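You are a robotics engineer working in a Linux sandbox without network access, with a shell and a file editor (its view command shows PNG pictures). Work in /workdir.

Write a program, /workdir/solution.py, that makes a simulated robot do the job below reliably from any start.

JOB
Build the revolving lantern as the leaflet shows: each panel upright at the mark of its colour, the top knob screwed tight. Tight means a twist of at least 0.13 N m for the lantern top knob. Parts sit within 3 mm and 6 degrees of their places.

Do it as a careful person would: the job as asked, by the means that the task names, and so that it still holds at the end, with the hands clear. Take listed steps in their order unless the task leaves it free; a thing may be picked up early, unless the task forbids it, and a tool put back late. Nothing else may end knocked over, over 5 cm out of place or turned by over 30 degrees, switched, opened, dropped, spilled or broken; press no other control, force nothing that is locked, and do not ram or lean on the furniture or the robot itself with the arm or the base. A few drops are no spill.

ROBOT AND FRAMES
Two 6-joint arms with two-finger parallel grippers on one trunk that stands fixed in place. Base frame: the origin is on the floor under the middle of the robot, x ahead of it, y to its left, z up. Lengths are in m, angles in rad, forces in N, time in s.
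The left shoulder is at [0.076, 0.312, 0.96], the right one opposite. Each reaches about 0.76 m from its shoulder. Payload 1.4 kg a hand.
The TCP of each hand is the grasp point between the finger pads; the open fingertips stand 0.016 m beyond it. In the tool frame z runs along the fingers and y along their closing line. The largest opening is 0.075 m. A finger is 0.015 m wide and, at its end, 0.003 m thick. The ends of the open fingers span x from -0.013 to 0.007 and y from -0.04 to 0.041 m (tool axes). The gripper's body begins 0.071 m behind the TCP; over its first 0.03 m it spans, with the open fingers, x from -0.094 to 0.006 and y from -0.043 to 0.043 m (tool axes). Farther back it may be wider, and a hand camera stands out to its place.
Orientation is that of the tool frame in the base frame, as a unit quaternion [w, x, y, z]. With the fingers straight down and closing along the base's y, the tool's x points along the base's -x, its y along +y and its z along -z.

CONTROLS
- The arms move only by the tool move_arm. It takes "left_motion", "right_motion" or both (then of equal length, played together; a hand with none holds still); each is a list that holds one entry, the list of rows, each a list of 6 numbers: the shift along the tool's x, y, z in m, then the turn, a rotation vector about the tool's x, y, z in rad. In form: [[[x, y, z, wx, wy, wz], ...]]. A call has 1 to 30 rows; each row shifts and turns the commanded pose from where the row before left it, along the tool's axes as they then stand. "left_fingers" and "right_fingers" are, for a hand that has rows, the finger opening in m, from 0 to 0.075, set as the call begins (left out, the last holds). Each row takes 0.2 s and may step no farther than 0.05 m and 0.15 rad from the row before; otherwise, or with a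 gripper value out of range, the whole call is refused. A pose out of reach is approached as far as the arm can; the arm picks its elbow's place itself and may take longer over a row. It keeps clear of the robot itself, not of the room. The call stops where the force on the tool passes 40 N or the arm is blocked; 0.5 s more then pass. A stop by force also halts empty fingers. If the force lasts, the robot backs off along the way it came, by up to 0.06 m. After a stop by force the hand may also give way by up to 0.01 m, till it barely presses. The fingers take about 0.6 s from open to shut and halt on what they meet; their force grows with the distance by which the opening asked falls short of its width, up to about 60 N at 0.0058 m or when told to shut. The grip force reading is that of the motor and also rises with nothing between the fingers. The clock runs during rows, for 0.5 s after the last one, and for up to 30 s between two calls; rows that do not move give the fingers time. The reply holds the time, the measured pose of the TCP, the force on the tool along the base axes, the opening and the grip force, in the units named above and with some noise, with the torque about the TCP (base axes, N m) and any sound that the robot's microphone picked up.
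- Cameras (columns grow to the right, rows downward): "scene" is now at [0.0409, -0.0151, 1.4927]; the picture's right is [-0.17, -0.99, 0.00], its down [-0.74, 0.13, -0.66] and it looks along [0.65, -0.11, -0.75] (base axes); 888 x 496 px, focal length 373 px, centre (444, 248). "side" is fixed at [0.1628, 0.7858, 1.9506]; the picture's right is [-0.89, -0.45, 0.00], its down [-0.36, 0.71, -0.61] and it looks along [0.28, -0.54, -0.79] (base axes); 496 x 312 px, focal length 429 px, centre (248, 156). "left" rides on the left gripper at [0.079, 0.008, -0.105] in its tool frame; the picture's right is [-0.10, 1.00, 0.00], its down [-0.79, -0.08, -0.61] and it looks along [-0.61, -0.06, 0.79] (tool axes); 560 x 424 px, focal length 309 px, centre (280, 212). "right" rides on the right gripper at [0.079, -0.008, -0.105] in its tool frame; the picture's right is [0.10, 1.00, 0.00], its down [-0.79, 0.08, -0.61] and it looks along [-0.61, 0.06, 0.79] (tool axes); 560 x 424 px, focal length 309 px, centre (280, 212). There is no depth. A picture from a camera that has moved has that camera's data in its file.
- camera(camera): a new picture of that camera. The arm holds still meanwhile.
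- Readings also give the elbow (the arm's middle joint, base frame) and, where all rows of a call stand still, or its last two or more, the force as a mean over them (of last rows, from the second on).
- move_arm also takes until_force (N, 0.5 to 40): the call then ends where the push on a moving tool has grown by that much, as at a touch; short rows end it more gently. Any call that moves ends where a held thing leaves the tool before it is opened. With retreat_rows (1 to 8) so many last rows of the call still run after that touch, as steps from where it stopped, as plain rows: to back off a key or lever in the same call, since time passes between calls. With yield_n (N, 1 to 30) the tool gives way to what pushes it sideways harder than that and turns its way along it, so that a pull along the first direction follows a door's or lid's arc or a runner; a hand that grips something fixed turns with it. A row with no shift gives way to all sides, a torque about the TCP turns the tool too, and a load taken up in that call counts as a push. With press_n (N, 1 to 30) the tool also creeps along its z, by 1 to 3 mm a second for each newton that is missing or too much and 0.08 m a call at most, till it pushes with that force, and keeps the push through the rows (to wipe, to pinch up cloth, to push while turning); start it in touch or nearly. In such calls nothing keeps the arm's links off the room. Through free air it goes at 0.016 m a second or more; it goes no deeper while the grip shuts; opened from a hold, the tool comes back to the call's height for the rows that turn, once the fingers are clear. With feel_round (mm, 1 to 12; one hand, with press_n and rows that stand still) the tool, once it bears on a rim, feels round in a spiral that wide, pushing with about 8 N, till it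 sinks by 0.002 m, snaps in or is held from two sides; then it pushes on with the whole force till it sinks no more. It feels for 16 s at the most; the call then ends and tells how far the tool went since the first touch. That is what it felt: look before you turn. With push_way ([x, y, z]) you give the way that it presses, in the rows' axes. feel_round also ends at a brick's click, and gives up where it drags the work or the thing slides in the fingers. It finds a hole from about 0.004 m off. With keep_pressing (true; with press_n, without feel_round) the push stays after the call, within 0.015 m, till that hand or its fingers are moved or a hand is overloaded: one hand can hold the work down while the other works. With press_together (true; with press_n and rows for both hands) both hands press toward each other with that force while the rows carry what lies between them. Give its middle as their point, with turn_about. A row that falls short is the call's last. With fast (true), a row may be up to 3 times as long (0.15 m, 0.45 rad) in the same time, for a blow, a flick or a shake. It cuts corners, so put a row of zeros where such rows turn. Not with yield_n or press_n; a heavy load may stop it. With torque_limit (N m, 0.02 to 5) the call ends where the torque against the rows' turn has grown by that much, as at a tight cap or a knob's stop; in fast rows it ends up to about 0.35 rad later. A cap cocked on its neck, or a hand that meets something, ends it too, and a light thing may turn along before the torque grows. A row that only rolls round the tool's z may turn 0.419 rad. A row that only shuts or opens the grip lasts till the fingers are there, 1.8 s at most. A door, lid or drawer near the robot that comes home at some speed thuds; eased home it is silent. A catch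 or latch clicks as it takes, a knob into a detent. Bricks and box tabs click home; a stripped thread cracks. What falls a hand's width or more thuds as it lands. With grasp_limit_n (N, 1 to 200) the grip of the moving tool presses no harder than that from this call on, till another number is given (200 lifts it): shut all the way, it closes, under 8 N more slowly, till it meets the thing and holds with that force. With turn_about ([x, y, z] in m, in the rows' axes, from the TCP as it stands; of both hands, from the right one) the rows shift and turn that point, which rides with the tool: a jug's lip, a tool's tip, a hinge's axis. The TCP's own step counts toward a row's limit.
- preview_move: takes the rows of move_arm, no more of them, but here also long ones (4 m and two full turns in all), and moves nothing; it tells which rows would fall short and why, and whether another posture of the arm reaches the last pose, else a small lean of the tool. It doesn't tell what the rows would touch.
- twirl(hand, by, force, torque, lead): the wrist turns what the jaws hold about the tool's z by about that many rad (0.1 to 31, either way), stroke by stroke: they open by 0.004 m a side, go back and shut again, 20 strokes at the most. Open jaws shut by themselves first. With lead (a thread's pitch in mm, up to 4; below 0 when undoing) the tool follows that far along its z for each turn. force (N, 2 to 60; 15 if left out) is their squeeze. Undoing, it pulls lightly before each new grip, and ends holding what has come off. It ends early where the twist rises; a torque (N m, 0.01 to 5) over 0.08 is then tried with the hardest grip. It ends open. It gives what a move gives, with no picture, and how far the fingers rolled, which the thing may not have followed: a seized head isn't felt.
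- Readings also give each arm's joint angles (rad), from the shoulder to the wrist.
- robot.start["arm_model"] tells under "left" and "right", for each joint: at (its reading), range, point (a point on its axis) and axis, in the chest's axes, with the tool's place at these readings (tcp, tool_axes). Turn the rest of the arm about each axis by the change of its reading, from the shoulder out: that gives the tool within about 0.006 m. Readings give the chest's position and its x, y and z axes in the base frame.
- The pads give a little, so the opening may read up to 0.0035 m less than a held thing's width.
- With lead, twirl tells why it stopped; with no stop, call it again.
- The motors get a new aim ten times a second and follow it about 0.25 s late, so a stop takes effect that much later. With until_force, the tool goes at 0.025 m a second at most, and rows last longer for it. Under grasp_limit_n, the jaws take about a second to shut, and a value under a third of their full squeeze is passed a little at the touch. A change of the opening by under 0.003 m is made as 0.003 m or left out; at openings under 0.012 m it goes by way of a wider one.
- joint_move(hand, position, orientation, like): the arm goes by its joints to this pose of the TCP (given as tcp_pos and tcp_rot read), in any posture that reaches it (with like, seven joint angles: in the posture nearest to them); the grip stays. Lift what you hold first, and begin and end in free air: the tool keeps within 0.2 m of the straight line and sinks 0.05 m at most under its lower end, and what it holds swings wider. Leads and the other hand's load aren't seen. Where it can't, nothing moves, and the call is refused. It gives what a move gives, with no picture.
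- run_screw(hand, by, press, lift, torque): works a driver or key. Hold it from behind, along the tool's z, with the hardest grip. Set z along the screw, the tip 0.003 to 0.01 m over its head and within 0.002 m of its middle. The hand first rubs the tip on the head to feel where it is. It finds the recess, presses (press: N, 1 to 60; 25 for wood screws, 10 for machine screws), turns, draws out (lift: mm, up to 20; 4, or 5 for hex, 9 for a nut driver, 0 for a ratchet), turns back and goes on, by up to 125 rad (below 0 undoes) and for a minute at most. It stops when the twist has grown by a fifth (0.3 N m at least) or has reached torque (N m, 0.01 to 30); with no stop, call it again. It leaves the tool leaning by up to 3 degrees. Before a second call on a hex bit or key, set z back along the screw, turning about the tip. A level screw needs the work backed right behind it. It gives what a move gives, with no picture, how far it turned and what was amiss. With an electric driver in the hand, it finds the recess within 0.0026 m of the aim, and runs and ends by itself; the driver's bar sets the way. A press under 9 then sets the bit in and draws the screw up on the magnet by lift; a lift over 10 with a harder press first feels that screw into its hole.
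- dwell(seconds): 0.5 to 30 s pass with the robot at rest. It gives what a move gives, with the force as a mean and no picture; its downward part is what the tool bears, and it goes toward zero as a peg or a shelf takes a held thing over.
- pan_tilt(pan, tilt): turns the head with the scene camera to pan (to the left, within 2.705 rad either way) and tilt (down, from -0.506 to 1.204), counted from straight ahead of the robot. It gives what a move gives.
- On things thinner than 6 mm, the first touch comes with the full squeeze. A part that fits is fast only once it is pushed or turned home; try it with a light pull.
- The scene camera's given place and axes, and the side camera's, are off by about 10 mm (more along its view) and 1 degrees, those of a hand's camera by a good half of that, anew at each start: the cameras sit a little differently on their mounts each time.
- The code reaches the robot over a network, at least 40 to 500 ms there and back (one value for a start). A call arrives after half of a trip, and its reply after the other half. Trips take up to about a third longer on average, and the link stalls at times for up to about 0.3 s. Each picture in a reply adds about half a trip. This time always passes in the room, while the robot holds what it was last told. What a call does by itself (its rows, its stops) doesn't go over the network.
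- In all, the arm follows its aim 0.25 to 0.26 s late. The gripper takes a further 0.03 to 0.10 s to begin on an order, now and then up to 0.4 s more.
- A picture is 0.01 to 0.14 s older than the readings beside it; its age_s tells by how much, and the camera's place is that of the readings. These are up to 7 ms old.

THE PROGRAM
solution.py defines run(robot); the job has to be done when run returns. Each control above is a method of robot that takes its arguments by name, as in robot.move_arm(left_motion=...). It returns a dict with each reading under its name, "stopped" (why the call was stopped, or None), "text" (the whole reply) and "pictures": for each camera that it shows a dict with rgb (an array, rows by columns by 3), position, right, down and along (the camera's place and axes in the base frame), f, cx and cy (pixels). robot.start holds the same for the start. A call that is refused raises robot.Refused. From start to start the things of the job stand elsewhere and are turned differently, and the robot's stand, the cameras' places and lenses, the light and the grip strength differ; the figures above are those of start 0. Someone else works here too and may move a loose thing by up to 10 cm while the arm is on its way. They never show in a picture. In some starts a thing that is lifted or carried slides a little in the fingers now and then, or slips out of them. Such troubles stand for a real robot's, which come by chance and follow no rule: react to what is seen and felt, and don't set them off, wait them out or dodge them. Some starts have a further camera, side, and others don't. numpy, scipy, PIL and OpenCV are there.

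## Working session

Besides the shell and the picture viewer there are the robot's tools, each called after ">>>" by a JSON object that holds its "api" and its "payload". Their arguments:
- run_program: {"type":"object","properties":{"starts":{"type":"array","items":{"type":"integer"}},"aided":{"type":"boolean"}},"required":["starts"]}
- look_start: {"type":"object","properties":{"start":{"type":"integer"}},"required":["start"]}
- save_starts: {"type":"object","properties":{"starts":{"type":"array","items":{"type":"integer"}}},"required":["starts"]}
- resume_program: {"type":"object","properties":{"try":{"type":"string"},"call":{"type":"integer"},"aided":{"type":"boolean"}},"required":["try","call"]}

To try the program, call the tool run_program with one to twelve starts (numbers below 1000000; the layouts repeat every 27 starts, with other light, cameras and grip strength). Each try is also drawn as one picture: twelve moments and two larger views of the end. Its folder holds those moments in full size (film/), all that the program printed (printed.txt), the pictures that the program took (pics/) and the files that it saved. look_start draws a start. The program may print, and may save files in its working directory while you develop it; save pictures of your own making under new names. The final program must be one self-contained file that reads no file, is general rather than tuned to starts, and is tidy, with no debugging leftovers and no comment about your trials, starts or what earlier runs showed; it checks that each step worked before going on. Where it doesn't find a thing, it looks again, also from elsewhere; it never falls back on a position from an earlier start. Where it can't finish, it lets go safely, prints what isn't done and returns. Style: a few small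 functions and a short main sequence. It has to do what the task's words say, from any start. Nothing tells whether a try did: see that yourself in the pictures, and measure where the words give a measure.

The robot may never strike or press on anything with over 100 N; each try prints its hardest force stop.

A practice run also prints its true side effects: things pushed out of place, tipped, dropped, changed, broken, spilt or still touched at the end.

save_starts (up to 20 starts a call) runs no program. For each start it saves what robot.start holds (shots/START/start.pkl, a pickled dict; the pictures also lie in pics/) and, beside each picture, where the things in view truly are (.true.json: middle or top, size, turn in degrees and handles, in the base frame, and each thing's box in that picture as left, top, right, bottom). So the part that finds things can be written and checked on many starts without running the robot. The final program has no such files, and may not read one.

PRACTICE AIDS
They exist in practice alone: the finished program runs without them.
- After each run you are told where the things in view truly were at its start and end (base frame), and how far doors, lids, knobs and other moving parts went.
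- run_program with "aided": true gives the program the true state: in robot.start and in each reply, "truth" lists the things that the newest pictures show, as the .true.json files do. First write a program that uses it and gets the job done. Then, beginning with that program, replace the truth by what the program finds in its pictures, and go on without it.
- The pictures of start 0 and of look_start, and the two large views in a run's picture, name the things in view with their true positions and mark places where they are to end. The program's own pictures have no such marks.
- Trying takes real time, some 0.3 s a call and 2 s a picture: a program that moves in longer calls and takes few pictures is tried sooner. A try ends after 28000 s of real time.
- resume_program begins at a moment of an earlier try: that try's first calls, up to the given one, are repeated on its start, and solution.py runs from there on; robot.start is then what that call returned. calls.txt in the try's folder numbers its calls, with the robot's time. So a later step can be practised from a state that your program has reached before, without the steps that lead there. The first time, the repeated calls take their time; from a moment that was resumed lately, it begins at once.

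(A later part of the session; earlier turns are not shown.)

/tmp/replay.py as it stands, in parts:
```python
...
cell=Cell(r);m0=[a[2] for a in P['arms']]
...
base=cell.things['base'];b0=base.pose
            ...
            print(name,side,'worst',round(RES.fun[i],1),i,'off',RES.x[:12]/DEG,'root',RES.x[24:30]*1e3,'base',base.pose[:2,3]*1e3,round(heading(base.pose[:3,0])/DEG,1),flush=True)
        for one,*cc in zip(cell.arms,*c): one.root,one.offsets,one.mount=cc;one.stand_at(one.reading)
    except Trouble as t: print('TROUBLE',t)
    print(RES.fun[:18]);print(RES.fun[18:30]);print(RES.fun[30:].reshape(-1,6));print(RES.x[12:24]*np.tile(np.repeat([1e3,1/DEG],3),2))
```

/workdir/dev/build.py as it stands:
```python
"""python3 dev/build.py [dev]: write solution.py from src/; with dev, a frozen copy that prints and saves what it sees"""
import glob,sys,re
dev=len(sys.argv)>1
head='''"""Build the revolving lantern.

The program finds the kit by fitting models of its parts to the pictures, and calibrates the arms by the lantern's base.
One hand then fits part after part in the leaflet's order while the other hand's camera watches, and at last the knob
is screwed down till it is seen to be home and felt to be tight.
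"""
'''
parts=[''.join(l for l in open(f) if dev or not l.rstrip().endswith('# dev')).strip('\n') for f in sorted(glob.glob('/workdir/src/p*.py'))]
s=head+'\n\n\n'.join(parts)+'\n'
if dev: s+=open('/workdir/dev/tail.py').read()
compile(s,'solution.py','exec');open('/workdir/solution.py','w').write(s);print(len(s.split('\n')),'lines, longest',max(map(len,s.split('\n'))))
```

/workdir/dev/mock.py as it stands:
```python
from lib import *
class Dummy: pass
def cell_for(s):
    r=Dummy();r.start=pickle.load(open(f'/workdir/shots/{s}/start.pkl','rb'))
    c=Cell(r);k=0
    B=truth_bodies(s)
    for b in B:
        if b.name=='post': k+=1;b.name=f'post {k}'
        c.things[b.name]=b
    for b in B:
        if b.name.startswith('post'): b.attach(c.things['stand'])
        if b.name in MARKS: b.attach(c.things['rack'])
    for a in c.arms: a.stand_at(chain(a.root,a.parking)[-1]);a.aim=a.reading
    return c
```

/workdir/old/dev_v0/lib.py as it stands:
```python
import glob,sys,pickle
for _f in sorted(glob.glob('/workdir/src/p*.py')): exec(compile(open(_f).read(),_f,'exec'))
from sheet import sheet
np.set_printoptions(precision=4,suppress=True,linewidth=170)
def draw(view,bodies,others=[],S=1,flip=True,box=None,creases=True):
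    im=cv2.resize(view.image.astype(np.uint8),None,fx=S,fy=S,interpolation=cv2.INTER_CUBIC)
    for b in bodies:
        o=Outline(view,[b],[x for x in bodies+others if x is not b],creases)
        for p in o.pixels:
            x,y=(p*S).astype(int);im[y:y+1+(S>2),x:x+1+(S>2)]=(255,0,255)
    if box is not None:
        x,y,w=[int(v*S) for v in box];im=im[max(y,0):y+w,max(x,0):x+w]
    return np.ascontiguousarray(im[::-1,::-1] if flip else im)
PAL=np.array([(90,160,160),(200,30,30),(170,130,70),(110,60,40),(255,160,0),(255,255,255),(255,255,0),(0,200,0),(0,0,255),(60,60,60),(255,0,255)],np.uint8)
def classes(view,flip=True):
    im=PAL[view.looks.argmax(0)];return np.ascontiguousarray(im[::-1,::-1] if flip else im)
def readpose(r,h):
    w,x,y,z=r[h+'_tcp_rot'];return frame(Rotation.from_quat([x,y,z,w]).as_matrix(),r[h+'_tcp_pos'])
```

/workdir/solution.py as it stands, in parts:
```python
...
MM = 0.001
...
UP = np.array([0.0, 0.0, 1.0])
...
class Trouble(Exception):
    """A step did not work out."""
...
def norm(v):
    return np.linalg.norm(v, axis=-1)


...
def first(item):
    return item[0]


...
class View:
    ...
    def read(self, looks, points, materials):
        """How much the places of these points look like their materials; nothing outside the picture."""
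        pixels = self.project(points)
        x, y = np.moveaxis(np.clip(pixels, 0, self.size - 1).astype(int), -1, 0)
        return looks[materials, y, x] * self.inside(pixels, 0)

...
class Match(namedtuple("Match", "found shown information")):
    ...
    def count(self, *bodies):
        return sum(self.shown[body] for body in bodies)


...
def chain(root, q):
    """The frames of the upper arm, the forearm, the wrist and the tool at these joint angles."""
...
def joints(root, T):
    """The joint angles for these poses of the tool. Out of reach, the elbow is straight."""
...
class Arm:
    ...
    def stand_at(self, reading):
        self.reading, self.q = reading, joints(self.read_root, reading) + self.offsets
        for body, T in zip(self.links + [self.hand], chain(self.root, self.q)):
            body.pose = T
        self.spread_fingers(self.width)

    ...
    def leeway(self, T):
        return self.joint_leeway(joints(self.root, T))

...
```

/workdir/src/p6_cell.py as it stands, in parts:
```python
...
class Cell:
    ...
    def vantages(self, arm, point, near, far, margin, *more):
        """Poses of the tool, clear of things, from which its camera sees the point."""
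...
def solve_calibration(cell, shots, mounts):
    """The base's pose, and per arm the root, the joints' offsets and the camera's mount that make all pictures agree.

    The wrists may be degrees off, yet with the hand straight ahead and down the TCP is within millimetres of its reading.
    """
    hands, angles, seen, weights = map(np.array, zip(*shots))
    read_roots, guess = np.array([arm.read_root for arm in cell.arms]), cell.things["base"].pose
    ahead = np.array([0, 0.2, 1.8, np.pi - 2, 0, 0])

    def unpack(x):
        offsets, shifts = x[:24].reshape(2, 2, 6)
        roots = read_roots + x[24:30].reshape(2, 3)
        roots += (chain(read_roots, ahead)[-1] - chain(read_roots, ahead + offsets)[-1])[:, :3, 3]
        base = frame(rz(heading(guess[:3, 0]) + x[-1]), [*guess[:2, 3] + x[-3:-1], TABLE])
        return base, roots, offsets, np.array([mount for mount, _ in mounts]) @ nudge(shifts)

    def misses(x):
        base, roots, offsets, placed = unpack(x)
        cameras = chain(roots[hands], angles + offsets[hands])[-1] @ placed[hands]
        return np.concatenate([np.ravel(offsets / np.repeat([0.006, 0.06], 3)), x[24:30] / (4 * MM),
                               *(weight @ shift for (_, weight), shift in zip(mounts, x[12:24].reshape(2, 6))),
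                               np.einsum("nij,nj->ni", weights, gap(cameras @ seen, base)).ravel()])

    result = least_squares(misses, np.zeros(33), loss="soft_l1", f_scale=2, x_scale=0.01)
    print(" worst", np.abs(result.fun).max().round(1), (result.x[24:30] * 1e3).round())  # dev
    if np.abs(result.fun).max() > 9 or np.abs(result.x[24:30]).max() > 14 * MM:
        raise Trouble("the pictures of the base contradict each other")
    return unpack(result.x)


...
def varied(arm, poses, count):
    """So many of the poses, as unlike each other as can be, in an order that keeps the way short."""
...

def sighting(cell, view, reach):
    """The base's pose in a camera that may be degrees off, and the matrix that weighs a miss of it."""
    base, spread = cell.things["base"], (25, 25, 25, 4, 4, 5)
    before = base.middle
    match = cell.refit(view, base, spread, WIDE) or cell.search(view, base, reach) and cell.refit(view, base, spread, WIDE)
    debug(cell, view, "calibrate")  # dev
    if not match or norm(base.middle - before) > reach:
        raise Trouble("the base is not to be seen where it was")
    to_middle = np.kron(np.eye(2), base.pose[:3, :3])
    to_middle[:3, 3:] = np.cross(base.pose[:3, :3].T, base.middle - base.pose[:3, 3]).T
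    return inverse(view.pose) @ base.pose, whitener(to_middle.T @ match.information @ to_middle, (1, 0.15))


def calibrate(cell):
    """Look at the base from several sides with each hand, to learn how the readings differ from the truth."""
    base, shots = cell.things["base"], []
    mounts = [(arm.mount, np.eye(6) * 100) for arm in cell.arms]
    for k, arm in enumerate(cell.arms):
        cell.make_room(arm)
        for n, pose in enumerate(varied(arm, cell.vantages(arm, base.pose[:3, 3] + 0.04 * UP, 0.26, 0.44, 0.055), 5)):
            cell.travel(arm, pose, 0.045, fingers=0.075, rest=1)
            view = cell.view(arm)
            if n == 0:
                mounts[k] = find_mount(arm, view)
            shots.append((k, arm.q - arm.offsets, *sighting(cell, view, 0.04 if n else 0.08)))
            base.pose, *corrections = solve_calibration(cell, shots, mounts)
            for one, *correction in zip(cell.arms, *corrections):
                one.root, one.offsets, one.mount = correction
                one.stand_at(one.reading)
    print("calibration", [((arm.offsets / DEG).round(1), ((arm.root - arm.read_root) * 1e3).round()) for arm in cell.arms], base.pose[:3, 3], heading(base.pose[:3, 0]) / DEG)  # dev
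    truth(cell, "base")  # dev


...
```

```bash
cd /workdir && md5sum solution.py old/solution_041.py && grep -h "worst" runs/03[3-8]*/log.txt | awk '{print $2}' | sort -n | awk '{a[NR]=$1} END{print NR, a[int(NR*.5)], a[int(NR*.9)], a[int(NR*.97)], a[NR]}'; grep -n "parking" src/*.py dev/dry.py
```

```text
aba06d1a7c5619a8b6fdeea16a2b3fbf  solution.py
aba06d1a7c5619a8b6fdeea16a2b3fbf  old/solution_041.py
125 3.5 6.4 6.6 9.8
src/p5_arm.py:52:        self.parking = np.array([SIDE[name], -0.15, 1.75, 1.42, 0, 0])
src/p6_cell.py:93:            if other is not arm and np.abs(other.q - other.parking).max() > 0.15:
src/p6_cell.py:94:                self.travel(other, chain(other.root, other.parking)[-1], 0.025)
src/p6_cell.py:382:        arm.pass_through([arm.q, raised, arm.parking], cell.obstacles(arm))
```

```bash
cd /workdir && python3 - <<'E'
p='/workdir/src/p6_cell.py';s=open(p).read()
def sub(a,b):
    global s
    assert s.count(a)==1,a
    s=s.replace(a,b)
sub("np.abs(other.q - other.parking).max() > 0.15:","np.abs(other.q - other.offsets - other.parking).max() > 0.15:")
sub("chain(other.root, other.parking)[-1], 0.025)","chain(other.root, other.parking + other.offsets)[-1], 0.025)")
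sub('''is within millimetres of its reading.
''','''is within millimetres of its reading.
    A shot that contradicts the others is taken off the list.
''')
sub('''    if np.abs(result.fun).max() > 9 or np.abs(result.x[24:30]).max() > 14 * MM:
''','''    strays = np.abs(result.fun[30:]).reshape(-1, 6).max(1)
    if strays.max() > 9 and len(shots) > 2:
        del shots[strays.argmax()]
        return solve_calibration(cell, shots, mounts)
    if np.abs(result.fun).max() > 9 or np.abs(result.x[24:30]).max() > 14 * MM:
''')
sub('''def sighting(cell, view, reach):''','''def outlooks(cell, arm):
    """Five unlike poses from which the hand sees the base. One that proves out of reach gives way to one like it."""
    def in_reach():
        return cell.vantages(arm, cell.things["base"].pose[:3, 3] + 0.04 * UP, 0.26, 0.44, 0.055)

    for pose in varied(arm, in_reach(), 5):
        poses = pose[None] if arm.leeway(pose) > 0.05 else in_reach()
        yield poses[norm(joints(arm.root, poses) - joints(arm.root, pose)).argmin()]


def sighting(cell, view, reach):''')
sub("enumerate(varied(arm, cell.vantages(arm, base.pose[:3, 3] + 0.04 * UP, 0.26, 0.44, 0.055), 5)):","enumerate(outlooks(cell, arm)):")
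sub('''                one.stand_at(one.reading)
''','''                one.stand_at(one.reading)
    if np.bincount([first(shot) for shot in shots], minlength=2).min() < 4:
        raise Trouble("too few pictures of the base agree")
''')
open(p,'w').write(s)
E
rm -f dev/ONLY_SURVEY; python3 dev/build.py; diff old/solution_041.py solution.py
cat >> /tmp/replay.py <<'E'
print('kept',np.bincount([first(s) for s in shots],minlength=2))
for a in cell.arms:
    print(a.name,'park leeway',round(float(a.leeway(chain(a.root,a.parking+a.offsets)[-1])),3))
a=cell.arms[0];keep=a.root,a.offsets;a.root,a.offsets=a.read_root,np.zeros(6)
for n,T in enumerate(outlooks(cell,a)):
    print('outlook leeway',round(float(a.leeway(T)),3));a.root,a.offsets=keep
E
(OMP_NUM_THREADS=1 timeout 60 python3 /tmp/replay.py '["026 028 031 035 039 044 047 050"]' > /tmp/r1.txt 2>&1 &
OMP_NUM_THREADS=1 timeout 60 python3 /tmp/replay.py '["109 112 114 118 120"]' > /tmp/r2.txt 2>&1; wait); grep -v '^ \?\[' /tmp/r1.txt /tmp/r2.txt | cut -c1-200
```

```text
2153 lines, longest 125
995,996c995,996
<             if other is not arm and np.abs(other.q - other.parking).max() > 0.15:
<                 self.travel(other, chain(other.root, other.parking)[-1], 0.025)
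---
>             if other is not arm and np.abs(other.q - other.offsets - other.parking).max() > 0.15:
>                 self.travel(other, chain(other.root, other.parking + other.offsets)[-1], 0.025)
1173a1174
>     A shot that contradicts the others is taken off the list.
1193a1195,1198
>     strays = np.abs(result.fun[30:]).reshape(-1, 6).max(1)
>     if strays.max() > 9 and len(shots) > 2:
>         del shots[strays.argmax()]
>         return solve_calibration(cell, shots, mounts)
1223a1229,1238
> def outlooks(cell, arm):
>     """Five unlike poses from which the hand sees the base. One that proves out of reach gives way to one like it."""
>     def in_reach():
>         return cell.vantages(arm, cell.things["base"].pose[:3, 3] + 0.04 * UP, 0.26, 0.44, 0.055)
> 
>     for pose in varied(arm, in_reach(), 5):
>         poses = pose[None] if arm.leeway(pose) > 0.05 else in_reach()
>         yield poses[norm(joints(arm.root, poses) - joints(arm.root, pose)).argmin()]
> 
> 
1242c1257
<         for n, pose in enumerate(varied(arm, cell.vantages(arm, base.pose[:3, 3] + 0.04 * UP, 0.26, 0.44, 0.055), 5)):
---
>         for n, pose in enumerate(outlooks(cell, arm)):
1251a1267,1268
>     if np.bincount([first(shot) for shot in shots], minlength=2).min() < 4:
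>         raise Trouble("too few pictures of the base agree")
/tmp/r1.txt:026 left worst -1.5 3 off [-0.  -0.  -0.  -5.1 -0.2  3.1 -0.  -0.   0.   0.  -0.   0. ] root [0.  0.  0.2 0.  0.  0. ] base [534.  -17.9] -121.5
/tmp/r1.txt:028 left worst 8.9 39 off [-0.  -2.7  0.1 -5.3  0.5 -0.2 -0.   0.  -0.  -0.   0.   0. ] root [ 0.   0.  -0.2  0.  -0.   0. ] base [538.6  -9.4] -119.0
/tmp/r1.txt:031 left worst -2.0 3 off [-0.   0.1 -0.  -6.9 -0.2  0.7  0.   0.   0.  -0.  -0.  -0. ] root [-0.  -0.  -2.3  0.   0.  -0. ] base [539.2 -13.7] -119.8
/tmp/r1.txt:035 left worst -2.1 3 off [ 0.   0.2 -0.  -7.1 -0.3  0.8 -0.   0.   0.  -0.  -0.   0. ] root [-0.  -0.  -1.8  0.   0.  -0. ] base [539.2 -13.3] -119.8
/tmp/r1.txt:039 left worst -2.0 3 off [-0.  -0.   0.  -6.9 -0.3  0.7  0.   0.  -0.  -0.  -0.  -0. ] root [ 0.  -0.  -2.4 -0.  -0.   0. ] base [539.3 -13.5] -119.8
/tmp/r1.txt:044 right worst -2.0 3 off [ 0.1 -0.   0.  -6.9 -0.3  0.7 -0.  -0.1 -0.  -1.4 -0.2  3. ] root [ 0.4  2.6 -2.4 -0.4 -2.6 -1.5] base [540.1 -10.6] -119.7
/tmp/r1.txt:047 right worst -2.0 3 off [-0.1 -0.   0.  -6.9 -0.3  0.7  0.1 -0.  -0.  -1.3 -0.3  3.3] root [ 0.1  2.7 -2.4 -0.1 -2.7 -0.8] base [539. -11.] -119.9
/tmp/r1.txt:050 right worst -2.0 3 off [ 0.2 -0.   0.  -6.9 -0.3  0.7 -0.2 -0.1 -0.  -1.  -0.   2.6] root [-0.5  2.  -2.4  0.5 -2.  -1.1] base [539.8 -10.8] -119.6
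/tmp/r1.txt:kept [4 3]
/tmp/r1.txt:left park leeway 0.115
/tmp/r1.txt:right park leeway 0.115
/tmp/r1.txt:outlook leeway 0.681
/tmp/r1.txt:outlook leeway 0.501
/tmp/r1.txt:outlook leeway 0.149
/tmp/r1.txt:outlook leeway 0.46
/tmp/r1.txt:outlook leeway 0.181
/tmp/r2.txt:109 left worst -1.7 3 off [-0.  -0.  -0.  -5.7 -0.3  2.5 -0.   0.   0.   0.  -0.   0. ] root [ 0.   0.  -0.5  0.   0.  -0. ] base [536.7 -14.8] -121.3
/tmp/r2.txt:112 left worst -1.9 3 off [ 0.  -0.  -0.1 -6.6  0.1  0.7  0.  -0.  -0.   0.  -0.   0. ] root [ 0. -0.  0.  0. -0.  0.] base [540.2 -11.7] -119.7
/tmp/r2.txt:114 left worst -1.9 3 off [-0.  -0.1 -0.1 -6.6 -0.1  0.8  0.   0.  -0.   0.  -0.  -0. ] root [-0.   0.  -1.4  0.  -0.  -0. ] base [540.  -12.5] -119.8
/tmp/r2.txt:118 left worst -1.9 3 off [-0.   0.  -0.1 -6.6 -0.2  0.8  0.   0.  -0.  -0.   0.   0. ] root [ 0.   0.  -1.6  0.  -0.  -0. ] base [540.  -12.8] -119.8
/tmp/r2.txt:120 left worst -1.9 3 off [ 0.   0.  -0.1 -6.6 -0.2  0.8  0.  -0.   0.  -0.  -0.   0. ] root [ 0.   0.  -1.6 -0.   0.  -0. ] base [540.  -12.8] -119.8
/tmp/r2.txt:kept [4 0]
/tmp/r2.txt:left park leeway 0.115
/tmp/r2.txt:right park leeway 0.115
/tmp/r2.txt:outlook leeway 0.298
/tmp/r2.txt:outlook leeway 0.169
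/tmp/r2.txt:outlook leeway 0.186
/tmp/r2.txt:outlook leeway 0.374
/tmp/r2.txt:outlook leeway 0.512
```

```bash
cd /workdir && cp solution.py old/solution_043.py && rm -rf old/src_n && cp -r src old/src_n && grep -nE "# dev|debug\(|show\(|truth\(|open\(|import " solution.py; grep -n "print(" solution.py
```

```text
7:import itertools
8:from collections import namedtuple
10:import cv2
11:import numpy as np
12:from scipy.optimize import least_squares
13:from scipy.sparse.csgraph import dijkstra
14:from scipy.spatial import ConvexHull, cKDTree
15:from scipy.spatial.transform import Rotation
2130:            print(f"Trying again: {trouble}.")
2152:    print(f"Not done: {', '.join(undone)}." if undone else "The lantern is built and its knob is tight.")
```

>>> {"api": "run_program", "payload": {"starts": [118,216,112,125]}}

```text
start 118: the program ran to its end; ended at 1549 s after 818 calls; force stops 0; side effects: none; picture: runs/043_start118/film.png
truly, at the start (base frame, m): lantern base middle [0.538, -0.01, 0.83], turned -120.0 degrees; battery tea light middle [0.382, -0.006, 0.755], turned -36.0 degrees; paper fish drum middle [0.383, -0.201, 0.774], turned -83.0 degrees; grooved post middle [0.439, 0.35, 0.824], turned -111.0 degrees; grooved post middle [0.422, 0.305, 0.824], turned -111.0 degrees; grooved post middle [0.405, 0.26, 0.824], turned -111.0 degrees; grooved post middle [0.387, 0.215, 0.824], turned -111.0 degrees; carp panel middle [0.528, -0.382, 0.805], turned -108.0 degrees; moon panel middle [0.385, -0.335, 0.805], turned -108.0 degrees; lotus panel middle [0.477, -0.365, 0.805], turned -108.0 degrees; boat panel middle [0.433, -0.35, 0.805], turned -108.0 degrees; lantern roof middle [0.625, 0.237, 0.752], turned 155.0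 degrees; lantern top knob middle [0.551, -0.21, 0.753], turned 139.0 degrees; slotted block middle [0.455, -0.358, 0.753], turned -108.0 degrees; post block middle [0.413, 0.283, 0.752], turned -111.0 degrees
truly, at the end (base frame, m): lantern base middle [0.344, -0.046, 0.83], turned -93.0 degrees; battery tea light middle [0.318, -0.045, 0.773], turned -42.0 degrees; paper fish drum middle [0.344, -0.047, 0.836], turned -114.0 degrees; grooved post middle [0.285, -0.099, 0.824], turned 177.0 degrees; grooved post middle [0.291, 0.013, 0.824], turned -93.0 degrees; grooved post middle [0.403, 0.007, 0.824], turned -93.0 degrees; grooved post middle [0.397, -0.105, 0.824], turned 177.0 degrees; carp panel middle [0.288, -0.043, 0.823], turned -93.0 degrees; moon panel middle [0.341, -0.103, 0.823], turned 177.0 degrees; lotus panel middle [0.4, -0.049, 0.823], turned -93.0 degrees; boat panel middle [0.348, 0.01, 0.823], turned 176.0 degrees; lantern roof middle [0.345, -0.046, 0.896], turned 87.0 degrees; lantern top knob middle [0.344, -0.046, 0.924], turned -92.0 degrees; slotted block middle [0.457, -0.359, 0.753], turned -108.0 degrees; post block middle [0.413, 0.283, 0.752], turned -111.0 degrees
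The lantern is built and its knob is tight.

start 216: the program ran to its end; ended at 1616 s after 868 calls; force stops 0; side effects: none; picture: runs/043_start216/film.png
truly, at the start (base frame, m): lantern base middle [0.485, 0.062, 0.83], turned -62.0 degrees; battery tea light middle [0.353, -0.097, 0.755], turned 109.0 degrees; paper fish drum middle [0.589, -0.144, 0.774], turned -162.0 degrees; grooved post middle [0.438, 0.391, 0.824], turned -72.0 degrees; grooved post middle [0.453, 0.345, 0.824], turned -72.0 degrees; grooved post middle [0.468, 0.3, 0.824], turned -72.0 degrees; grooved post middle [0.482, 0.254, 0.824], turned -72.0 degrees; carp panel middle [0.553, -0.344, 0.805], turned -97.0 degrees; moon panel middle [0.404, -0.325, 0.805], turned -97.0 degrees; lotus panel middle [0.5, -0.337, 0.805], turned -97.0 degrees; boat panel middle [0.454, -0.331, 0.805], turned -97.0 degrees; lantern roof middle [0.71, 0.321, 0.752], turned -47.0 degrees; lantern top knob middle [0.448, -0.138, 0.753], turned -6.0 degrees; post block middle [0.46, 0.323, 0.752], turned -72.0 degrees; slotted block middle [0.477, -0.334, 0.753], turned -97.0 degrees
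truly, at the end (base frame, m): lantern base middle [0.371, 0.028, 0.83], turned -101.0 degrees; battery tea light middle [0.345, 0.032, 0.773], turned 140.0 degrees; paper fish drum middle [0.371, 0.028, 0.836], turned -113.0 degrees; grooved post middle [0.305, -0.016, 0.824], turned -102.0 degrees; grooved post middle [0.327, 0.094, 0.824], turned 169.0 degrees; grooved post middle [0.437, 0.072, 0.824], turned -101.0 degrees; grooved post middle [0.415, -0.038, 0.824], turned -101.0 degrees; carp panel middle [0.317, 0.039, 0.823], turned -101.0 degrees; moon panel middle [0.36, -0.027, 0.823], turned -11.0 degrees; lotus panel middle [0.426, 0.017, 0.823], turned -101.0 degrees; boat panel middle [0.382, 0.083, 0.823], turned -11.0 degrees; lantern roof middle [0.371, 0.028, 0.896], turned -101.0 degrees; lantern top knob middle [0.371, 0.028, 0.924], turned 158.0 degrees; post block middle [0.46, 0.323, 0.752], turned -72.0 degrees; slotted block middle [0.481, -0.336, 0.753], turned -97.0 degrees
Trying again: a post leans.
The lantern is built and its knob is tight.

start 112: the program ran to its end; ended at 1613 s after 742 calls; force stops 0; side effects: none; picture: runs/043_start112/film.png
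truly, at the start (base frame, m): lantern base middle [0.53, 0.134, 0.83], turned -65.0 degrees; battery tea light middle [0.309, 0.11, 0.755], turned 173.0 degrees; paper fish drum middle [0.602, -0.098, 0.774], turned 112.0 degrees; grooved post middle [0.304, 0.386, 0.824], turned -78.0 degrees; grooved post middle [0.314, 0.339, 0.824], turned -78.0 degrees; grooved post middle [0.324, 0.292, 0.824], turned -78.0 degrees; grooved post middle [0.334, 0.245, 0.824], turned -78.0 degrees; carp panel middle [0.47, -0.254, 0.805], turned -95.0 degrees; moon panel middle [0.321, -0.24, 0.805], turned -95.0 degrees; lotus panel middle [0.417, -0.249, 0.805], turned -95.0 degrees; boat panel middle [0.371, -0.245, 0.805], turned -95.0 degrees; lantern roof middle [0.502, 0.442, 0.752], turned 4.0 degrees; lantern top knob middle [0.357, -0.07, 0.753], turned -89.0 degrees; post block middle [0.319, 0.316, 0.752], turned -78.0 degrees; slotted block middle [0.394, -0.247, 0.753], turned -95.0 degrees
truly, at the end (base frame, m): lantern base middle [0.335, -0.019, 0.83], turned -95.0 degrees; battery tea light middle [0.309, -0.018, 0.773], turned -20.0 degrees; paper fish drum middle [0.336, -0.019, 0.836], turned 117.0 degrees; grooved post middle [0.275, -0.071, 0.824], turned 85.0 degrees; grooved post middle [0.284, 0.041, 0.824], turned -95.0 degrees; grooved post middle [0.396, 0.032, 0.824], turned -94.0 degrees; grooved post middle [0.387, -0.079, 0.824], turned -5.0 degrees; carp panel middle [0.281, -0.014, 0.823], turned -95.0 degrees; moon panel middle [0.332, -0.076, 0.823], turned 176.0 degrees; lotus panel middle [0.391, -0.024, 0.823], turned -95.0 degrees; boat panel middle [0.34, 0.037, 0.823], turned 175.0 degrees; lantern roof middle [0.336, -0.019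, 0.896], turned -94.0 degrees; lantern top knob middle [0.335, -0.019, 0.924], turned -173.0 degrees; post block middle [0.319, 0.316, 0.752], turned -78.0 degrees; slotted block middle [0.393, -0.247, 0.753], turned -95.0 degrees
The lantern is built and its knob is tight.

start 125: the program ran to its end; ended at 1754 s after 824 calls; force stops 0; side effects: none; picture: runs/043_start125/film.png
truly, at the start (base frame, m): lantern base middle [0.498, -0.049, 0.83], turned -111.0 degrees; battery tea light middle [0.56, 0.348, 0.755], turned -94.0 degrees; paper fish drum middle [0.667, -0.115, 0.774], turned 156.0 degrees; grooved post middle [0.445, 0.274, 0.824], turned -82.0 degrees; grooved post middle [0.451, 0.226, 0.824], turned -82.0 degrees; grooved post middle [0.458, 0.179, 0.824], turned -82.0 degrees; grooved post middle [0.465, 0.131, 0.824], turned -82.0 degrees; carp panel middle [0.616, -0.369, 0.805], turned -81.0 degrees; moon panel middle [0.468, -0.393, 0.805], turned -81.0 degrees; lotus panel middle [0.563, -0.378, 0.805], turned -81.0 degrees; boat panel middle [0.518, -0.385, 0.805], turned -81.0 degrees; lantern roof middle [0.686, 0.312, 0.752], turned -17.0 degrees; lantern top knob middle [0.568, -0.194, 0.753], turned 119.0 degrees; slotted block middle [0.541, -0.381, 0.753], turned -81.0 degrees; post block middle [0.455, 0.203, 0.752], turned -82.0 degrees
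truly, at the end (base frame, m): lantern base middle [0.381, -0.106, 0.83], turned -95.0 degrees; battery tea light middle [0.355, -0.105, 0.773], turned 177.0 degrees; paper fish drum middle [0.381, -0.106, 0.836], turned -119.0 degrees; grooved post middle [0.32, -0.157, 0.824], turned 175.0 degrees; grooved post middle [0.33, -0.045, 0.824], turned 175.0 degrees; grooved post middle [0.442, -0.055, 0.824], turned -5.0 degrees; grooved post middle [0.432, -0.166, 0.824], turned -5.0 degrees; carp panel middle [0.326, -0.101, 0.823], turned 85.0 degrees; moon panel middle [0.376, -0.162, 0.823], turned -4.0 degrees; lotus panel middle [0.437, -0.11, 0.823], turned 86.0 degrees; boat panel middle [0.386, -0.05, 0.823], turned -5.0 degrees; lantern roof middle [0.381, -0.106, 0.896], turned -95.0 degrees; lantern top knob middle [0.381, -0.106, 0.924], turned -8.0 degrees
Trying again: the right arm finds no free way.
Trying again: a post leans.
The lantern is built and its knob is tight.
```

```bash
cd /workdir && md5sum solution.py old/solution_043.py runs/043_start118/solution.py && python3 - <<'E'
import numpy as np
R={
'200':((.383,-.057),171,dict(light=(.387,-.031),drum=(.383,-.057),carp=(.392,-.001),moon=(.328,-.048),lotus=(.374,-.112),boat=(.439,-.066),roof=(.383,-.057),knob=(.383,-.057)),[(.337,.007),(.447,-.011),(.429,-.122),(.318,-.103)]),
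'208':((.330,-.036),-6,dict(light=(.327,-.062),drum=(.331,-.035),carp=(.325,-.091),moon=(.386,-.041),lotus=(.336,.020),boat=(.275,-.029),roof=(.330,-.035),knob=(.330,-.036)),[(.38,-.097),(.269,-.086),(.28,.026),(.391,.015)]),
'111':((.388,-.087),176,dict(light=(.391,-.061),drum=(.389,-.087),carp=(.392,-.031),moon=(.333,-.084),lotus=(.385,-.143),boat=(.445,-.091),roof=(.389,-.087),knob=(.388,-.087)),[(.336,-.027),(.448,-.034),(.441,-.147),(.329,-.139)]),
'118':((.344,-.046),-93,dict(light=(.318,-.045),drum=(.344,-.047),carp=(.288,-.043),moon=(.341,-.103),lotus=(.4,-.049),boat=(.348,.01),roof=(.345,-.046),knob=(.344,-.046)),[(.285,-.099),(.291,.013),(.403,.007),(.397,-.105)]),
'216':((.371,.028),-101,dict(light=(.345,.032),drum=(.371,.028),carp=(.317,.039),moon=(.36,-.027),lotus=(.426,.017),boat=(.382,.083),roof=(.371,.028),knob=(.371,.028)),[(.305,-.016),(.327,.094),(.437,.072),(.415,-.038)]),
'112':((.335,-.019),-95,dict(light=(.309,-.018),drum=(.336,-.019),carp=(.281,-.014),moon=(.332,-.076),lotus=(.391,-.024),boat=(.34,.037),roof=(.336,-.019),knob=(.335,-.019)),[(.275,-.071),(.284,.041),(.396,.032),(.387,-.079)]),
'125':((.381,-.106),-95,dict(light=(.355,-.105),drum=(.381,-.106),carp=(.326,-.101),moon=(.376,-.162),lotus=(.437,-.11),boat=(.386,-.05),roof=(.381,-.106),knob=(.381,-.106)),[(.32,-.157),(.33,-.045),(.442,-.055),(.432,-.166)])}
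W=dict(light=(0,-26),drum=(0,0),carp=(0,-56),moon=(56,0),lotus=(0,56),boat=(-56,0),roof=(0,0),knob=(0,0))
for k,(b,a,parts,posts) in R.items():
    a=np.radians(a);M=np.array([[np.cos(a),-np.sin(a)],[np.sin(a),np.cos(a)]]);loc=lambda p:(np.array(p)-b)@M*1e3
    e=[np.linalg.norm(loc(p)-W[n]) for n,p in parts.items()]+[np.linalg.norm(np.abs(loc(p))-56) for p in posts]
    print(k,'worst miss mm',round(max(e),1))
import cv2
ims=[cv2.imread(f'runs/{d}/film.png')[600:] for d in '041_start200 041_start208 041_start111 043_start118 043_start216 043_start112 043_start125'.split()]
ims=[cv2.resize(i,(960,300)) for i in ims];ims.append(ims[0]*0)
cv2.imwrite('/tmp/a.jpg',np.vstack([np.hstack(ims[i:i+2]) for i in range(0,8,2)]))
E
```

```text
c17c6bd7993bc65cbbe691c39a413ea4  solution.py
c17c6bd7993bc65cbbe691c39a413ea4  old/solution_043.py
c17c6bd7993bc65cbbe691c39a413ea4  runs/043_start118/solution.py
200 worst miss mm 1.1
208 worst miss mm 1.4
111 worst miss mm 1.3
118 worst miss mm 1.1
216 worst miss mm 1.1
112 worst miss mm 2.2
125 worst miss mm 1.3
```

View /tmp/a.jpg

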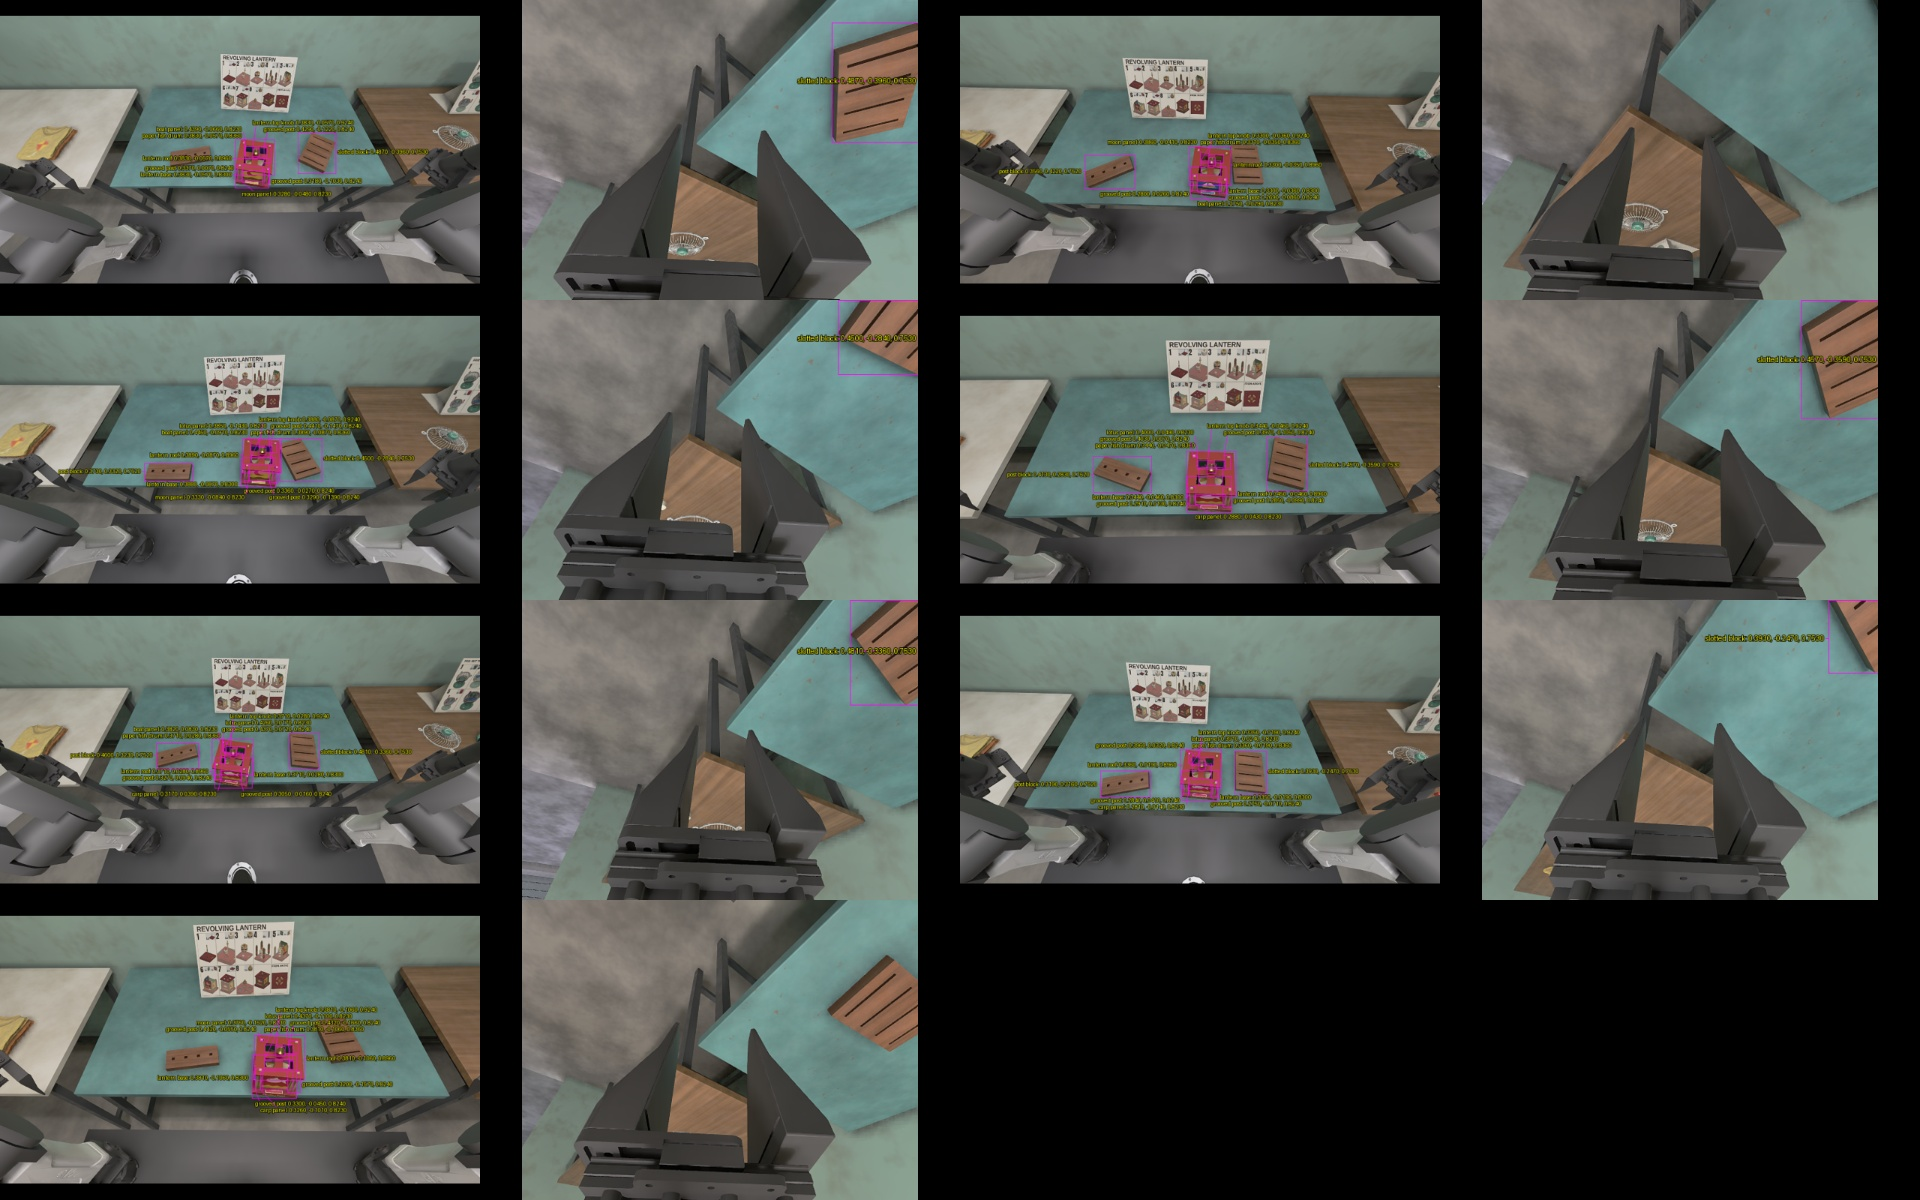

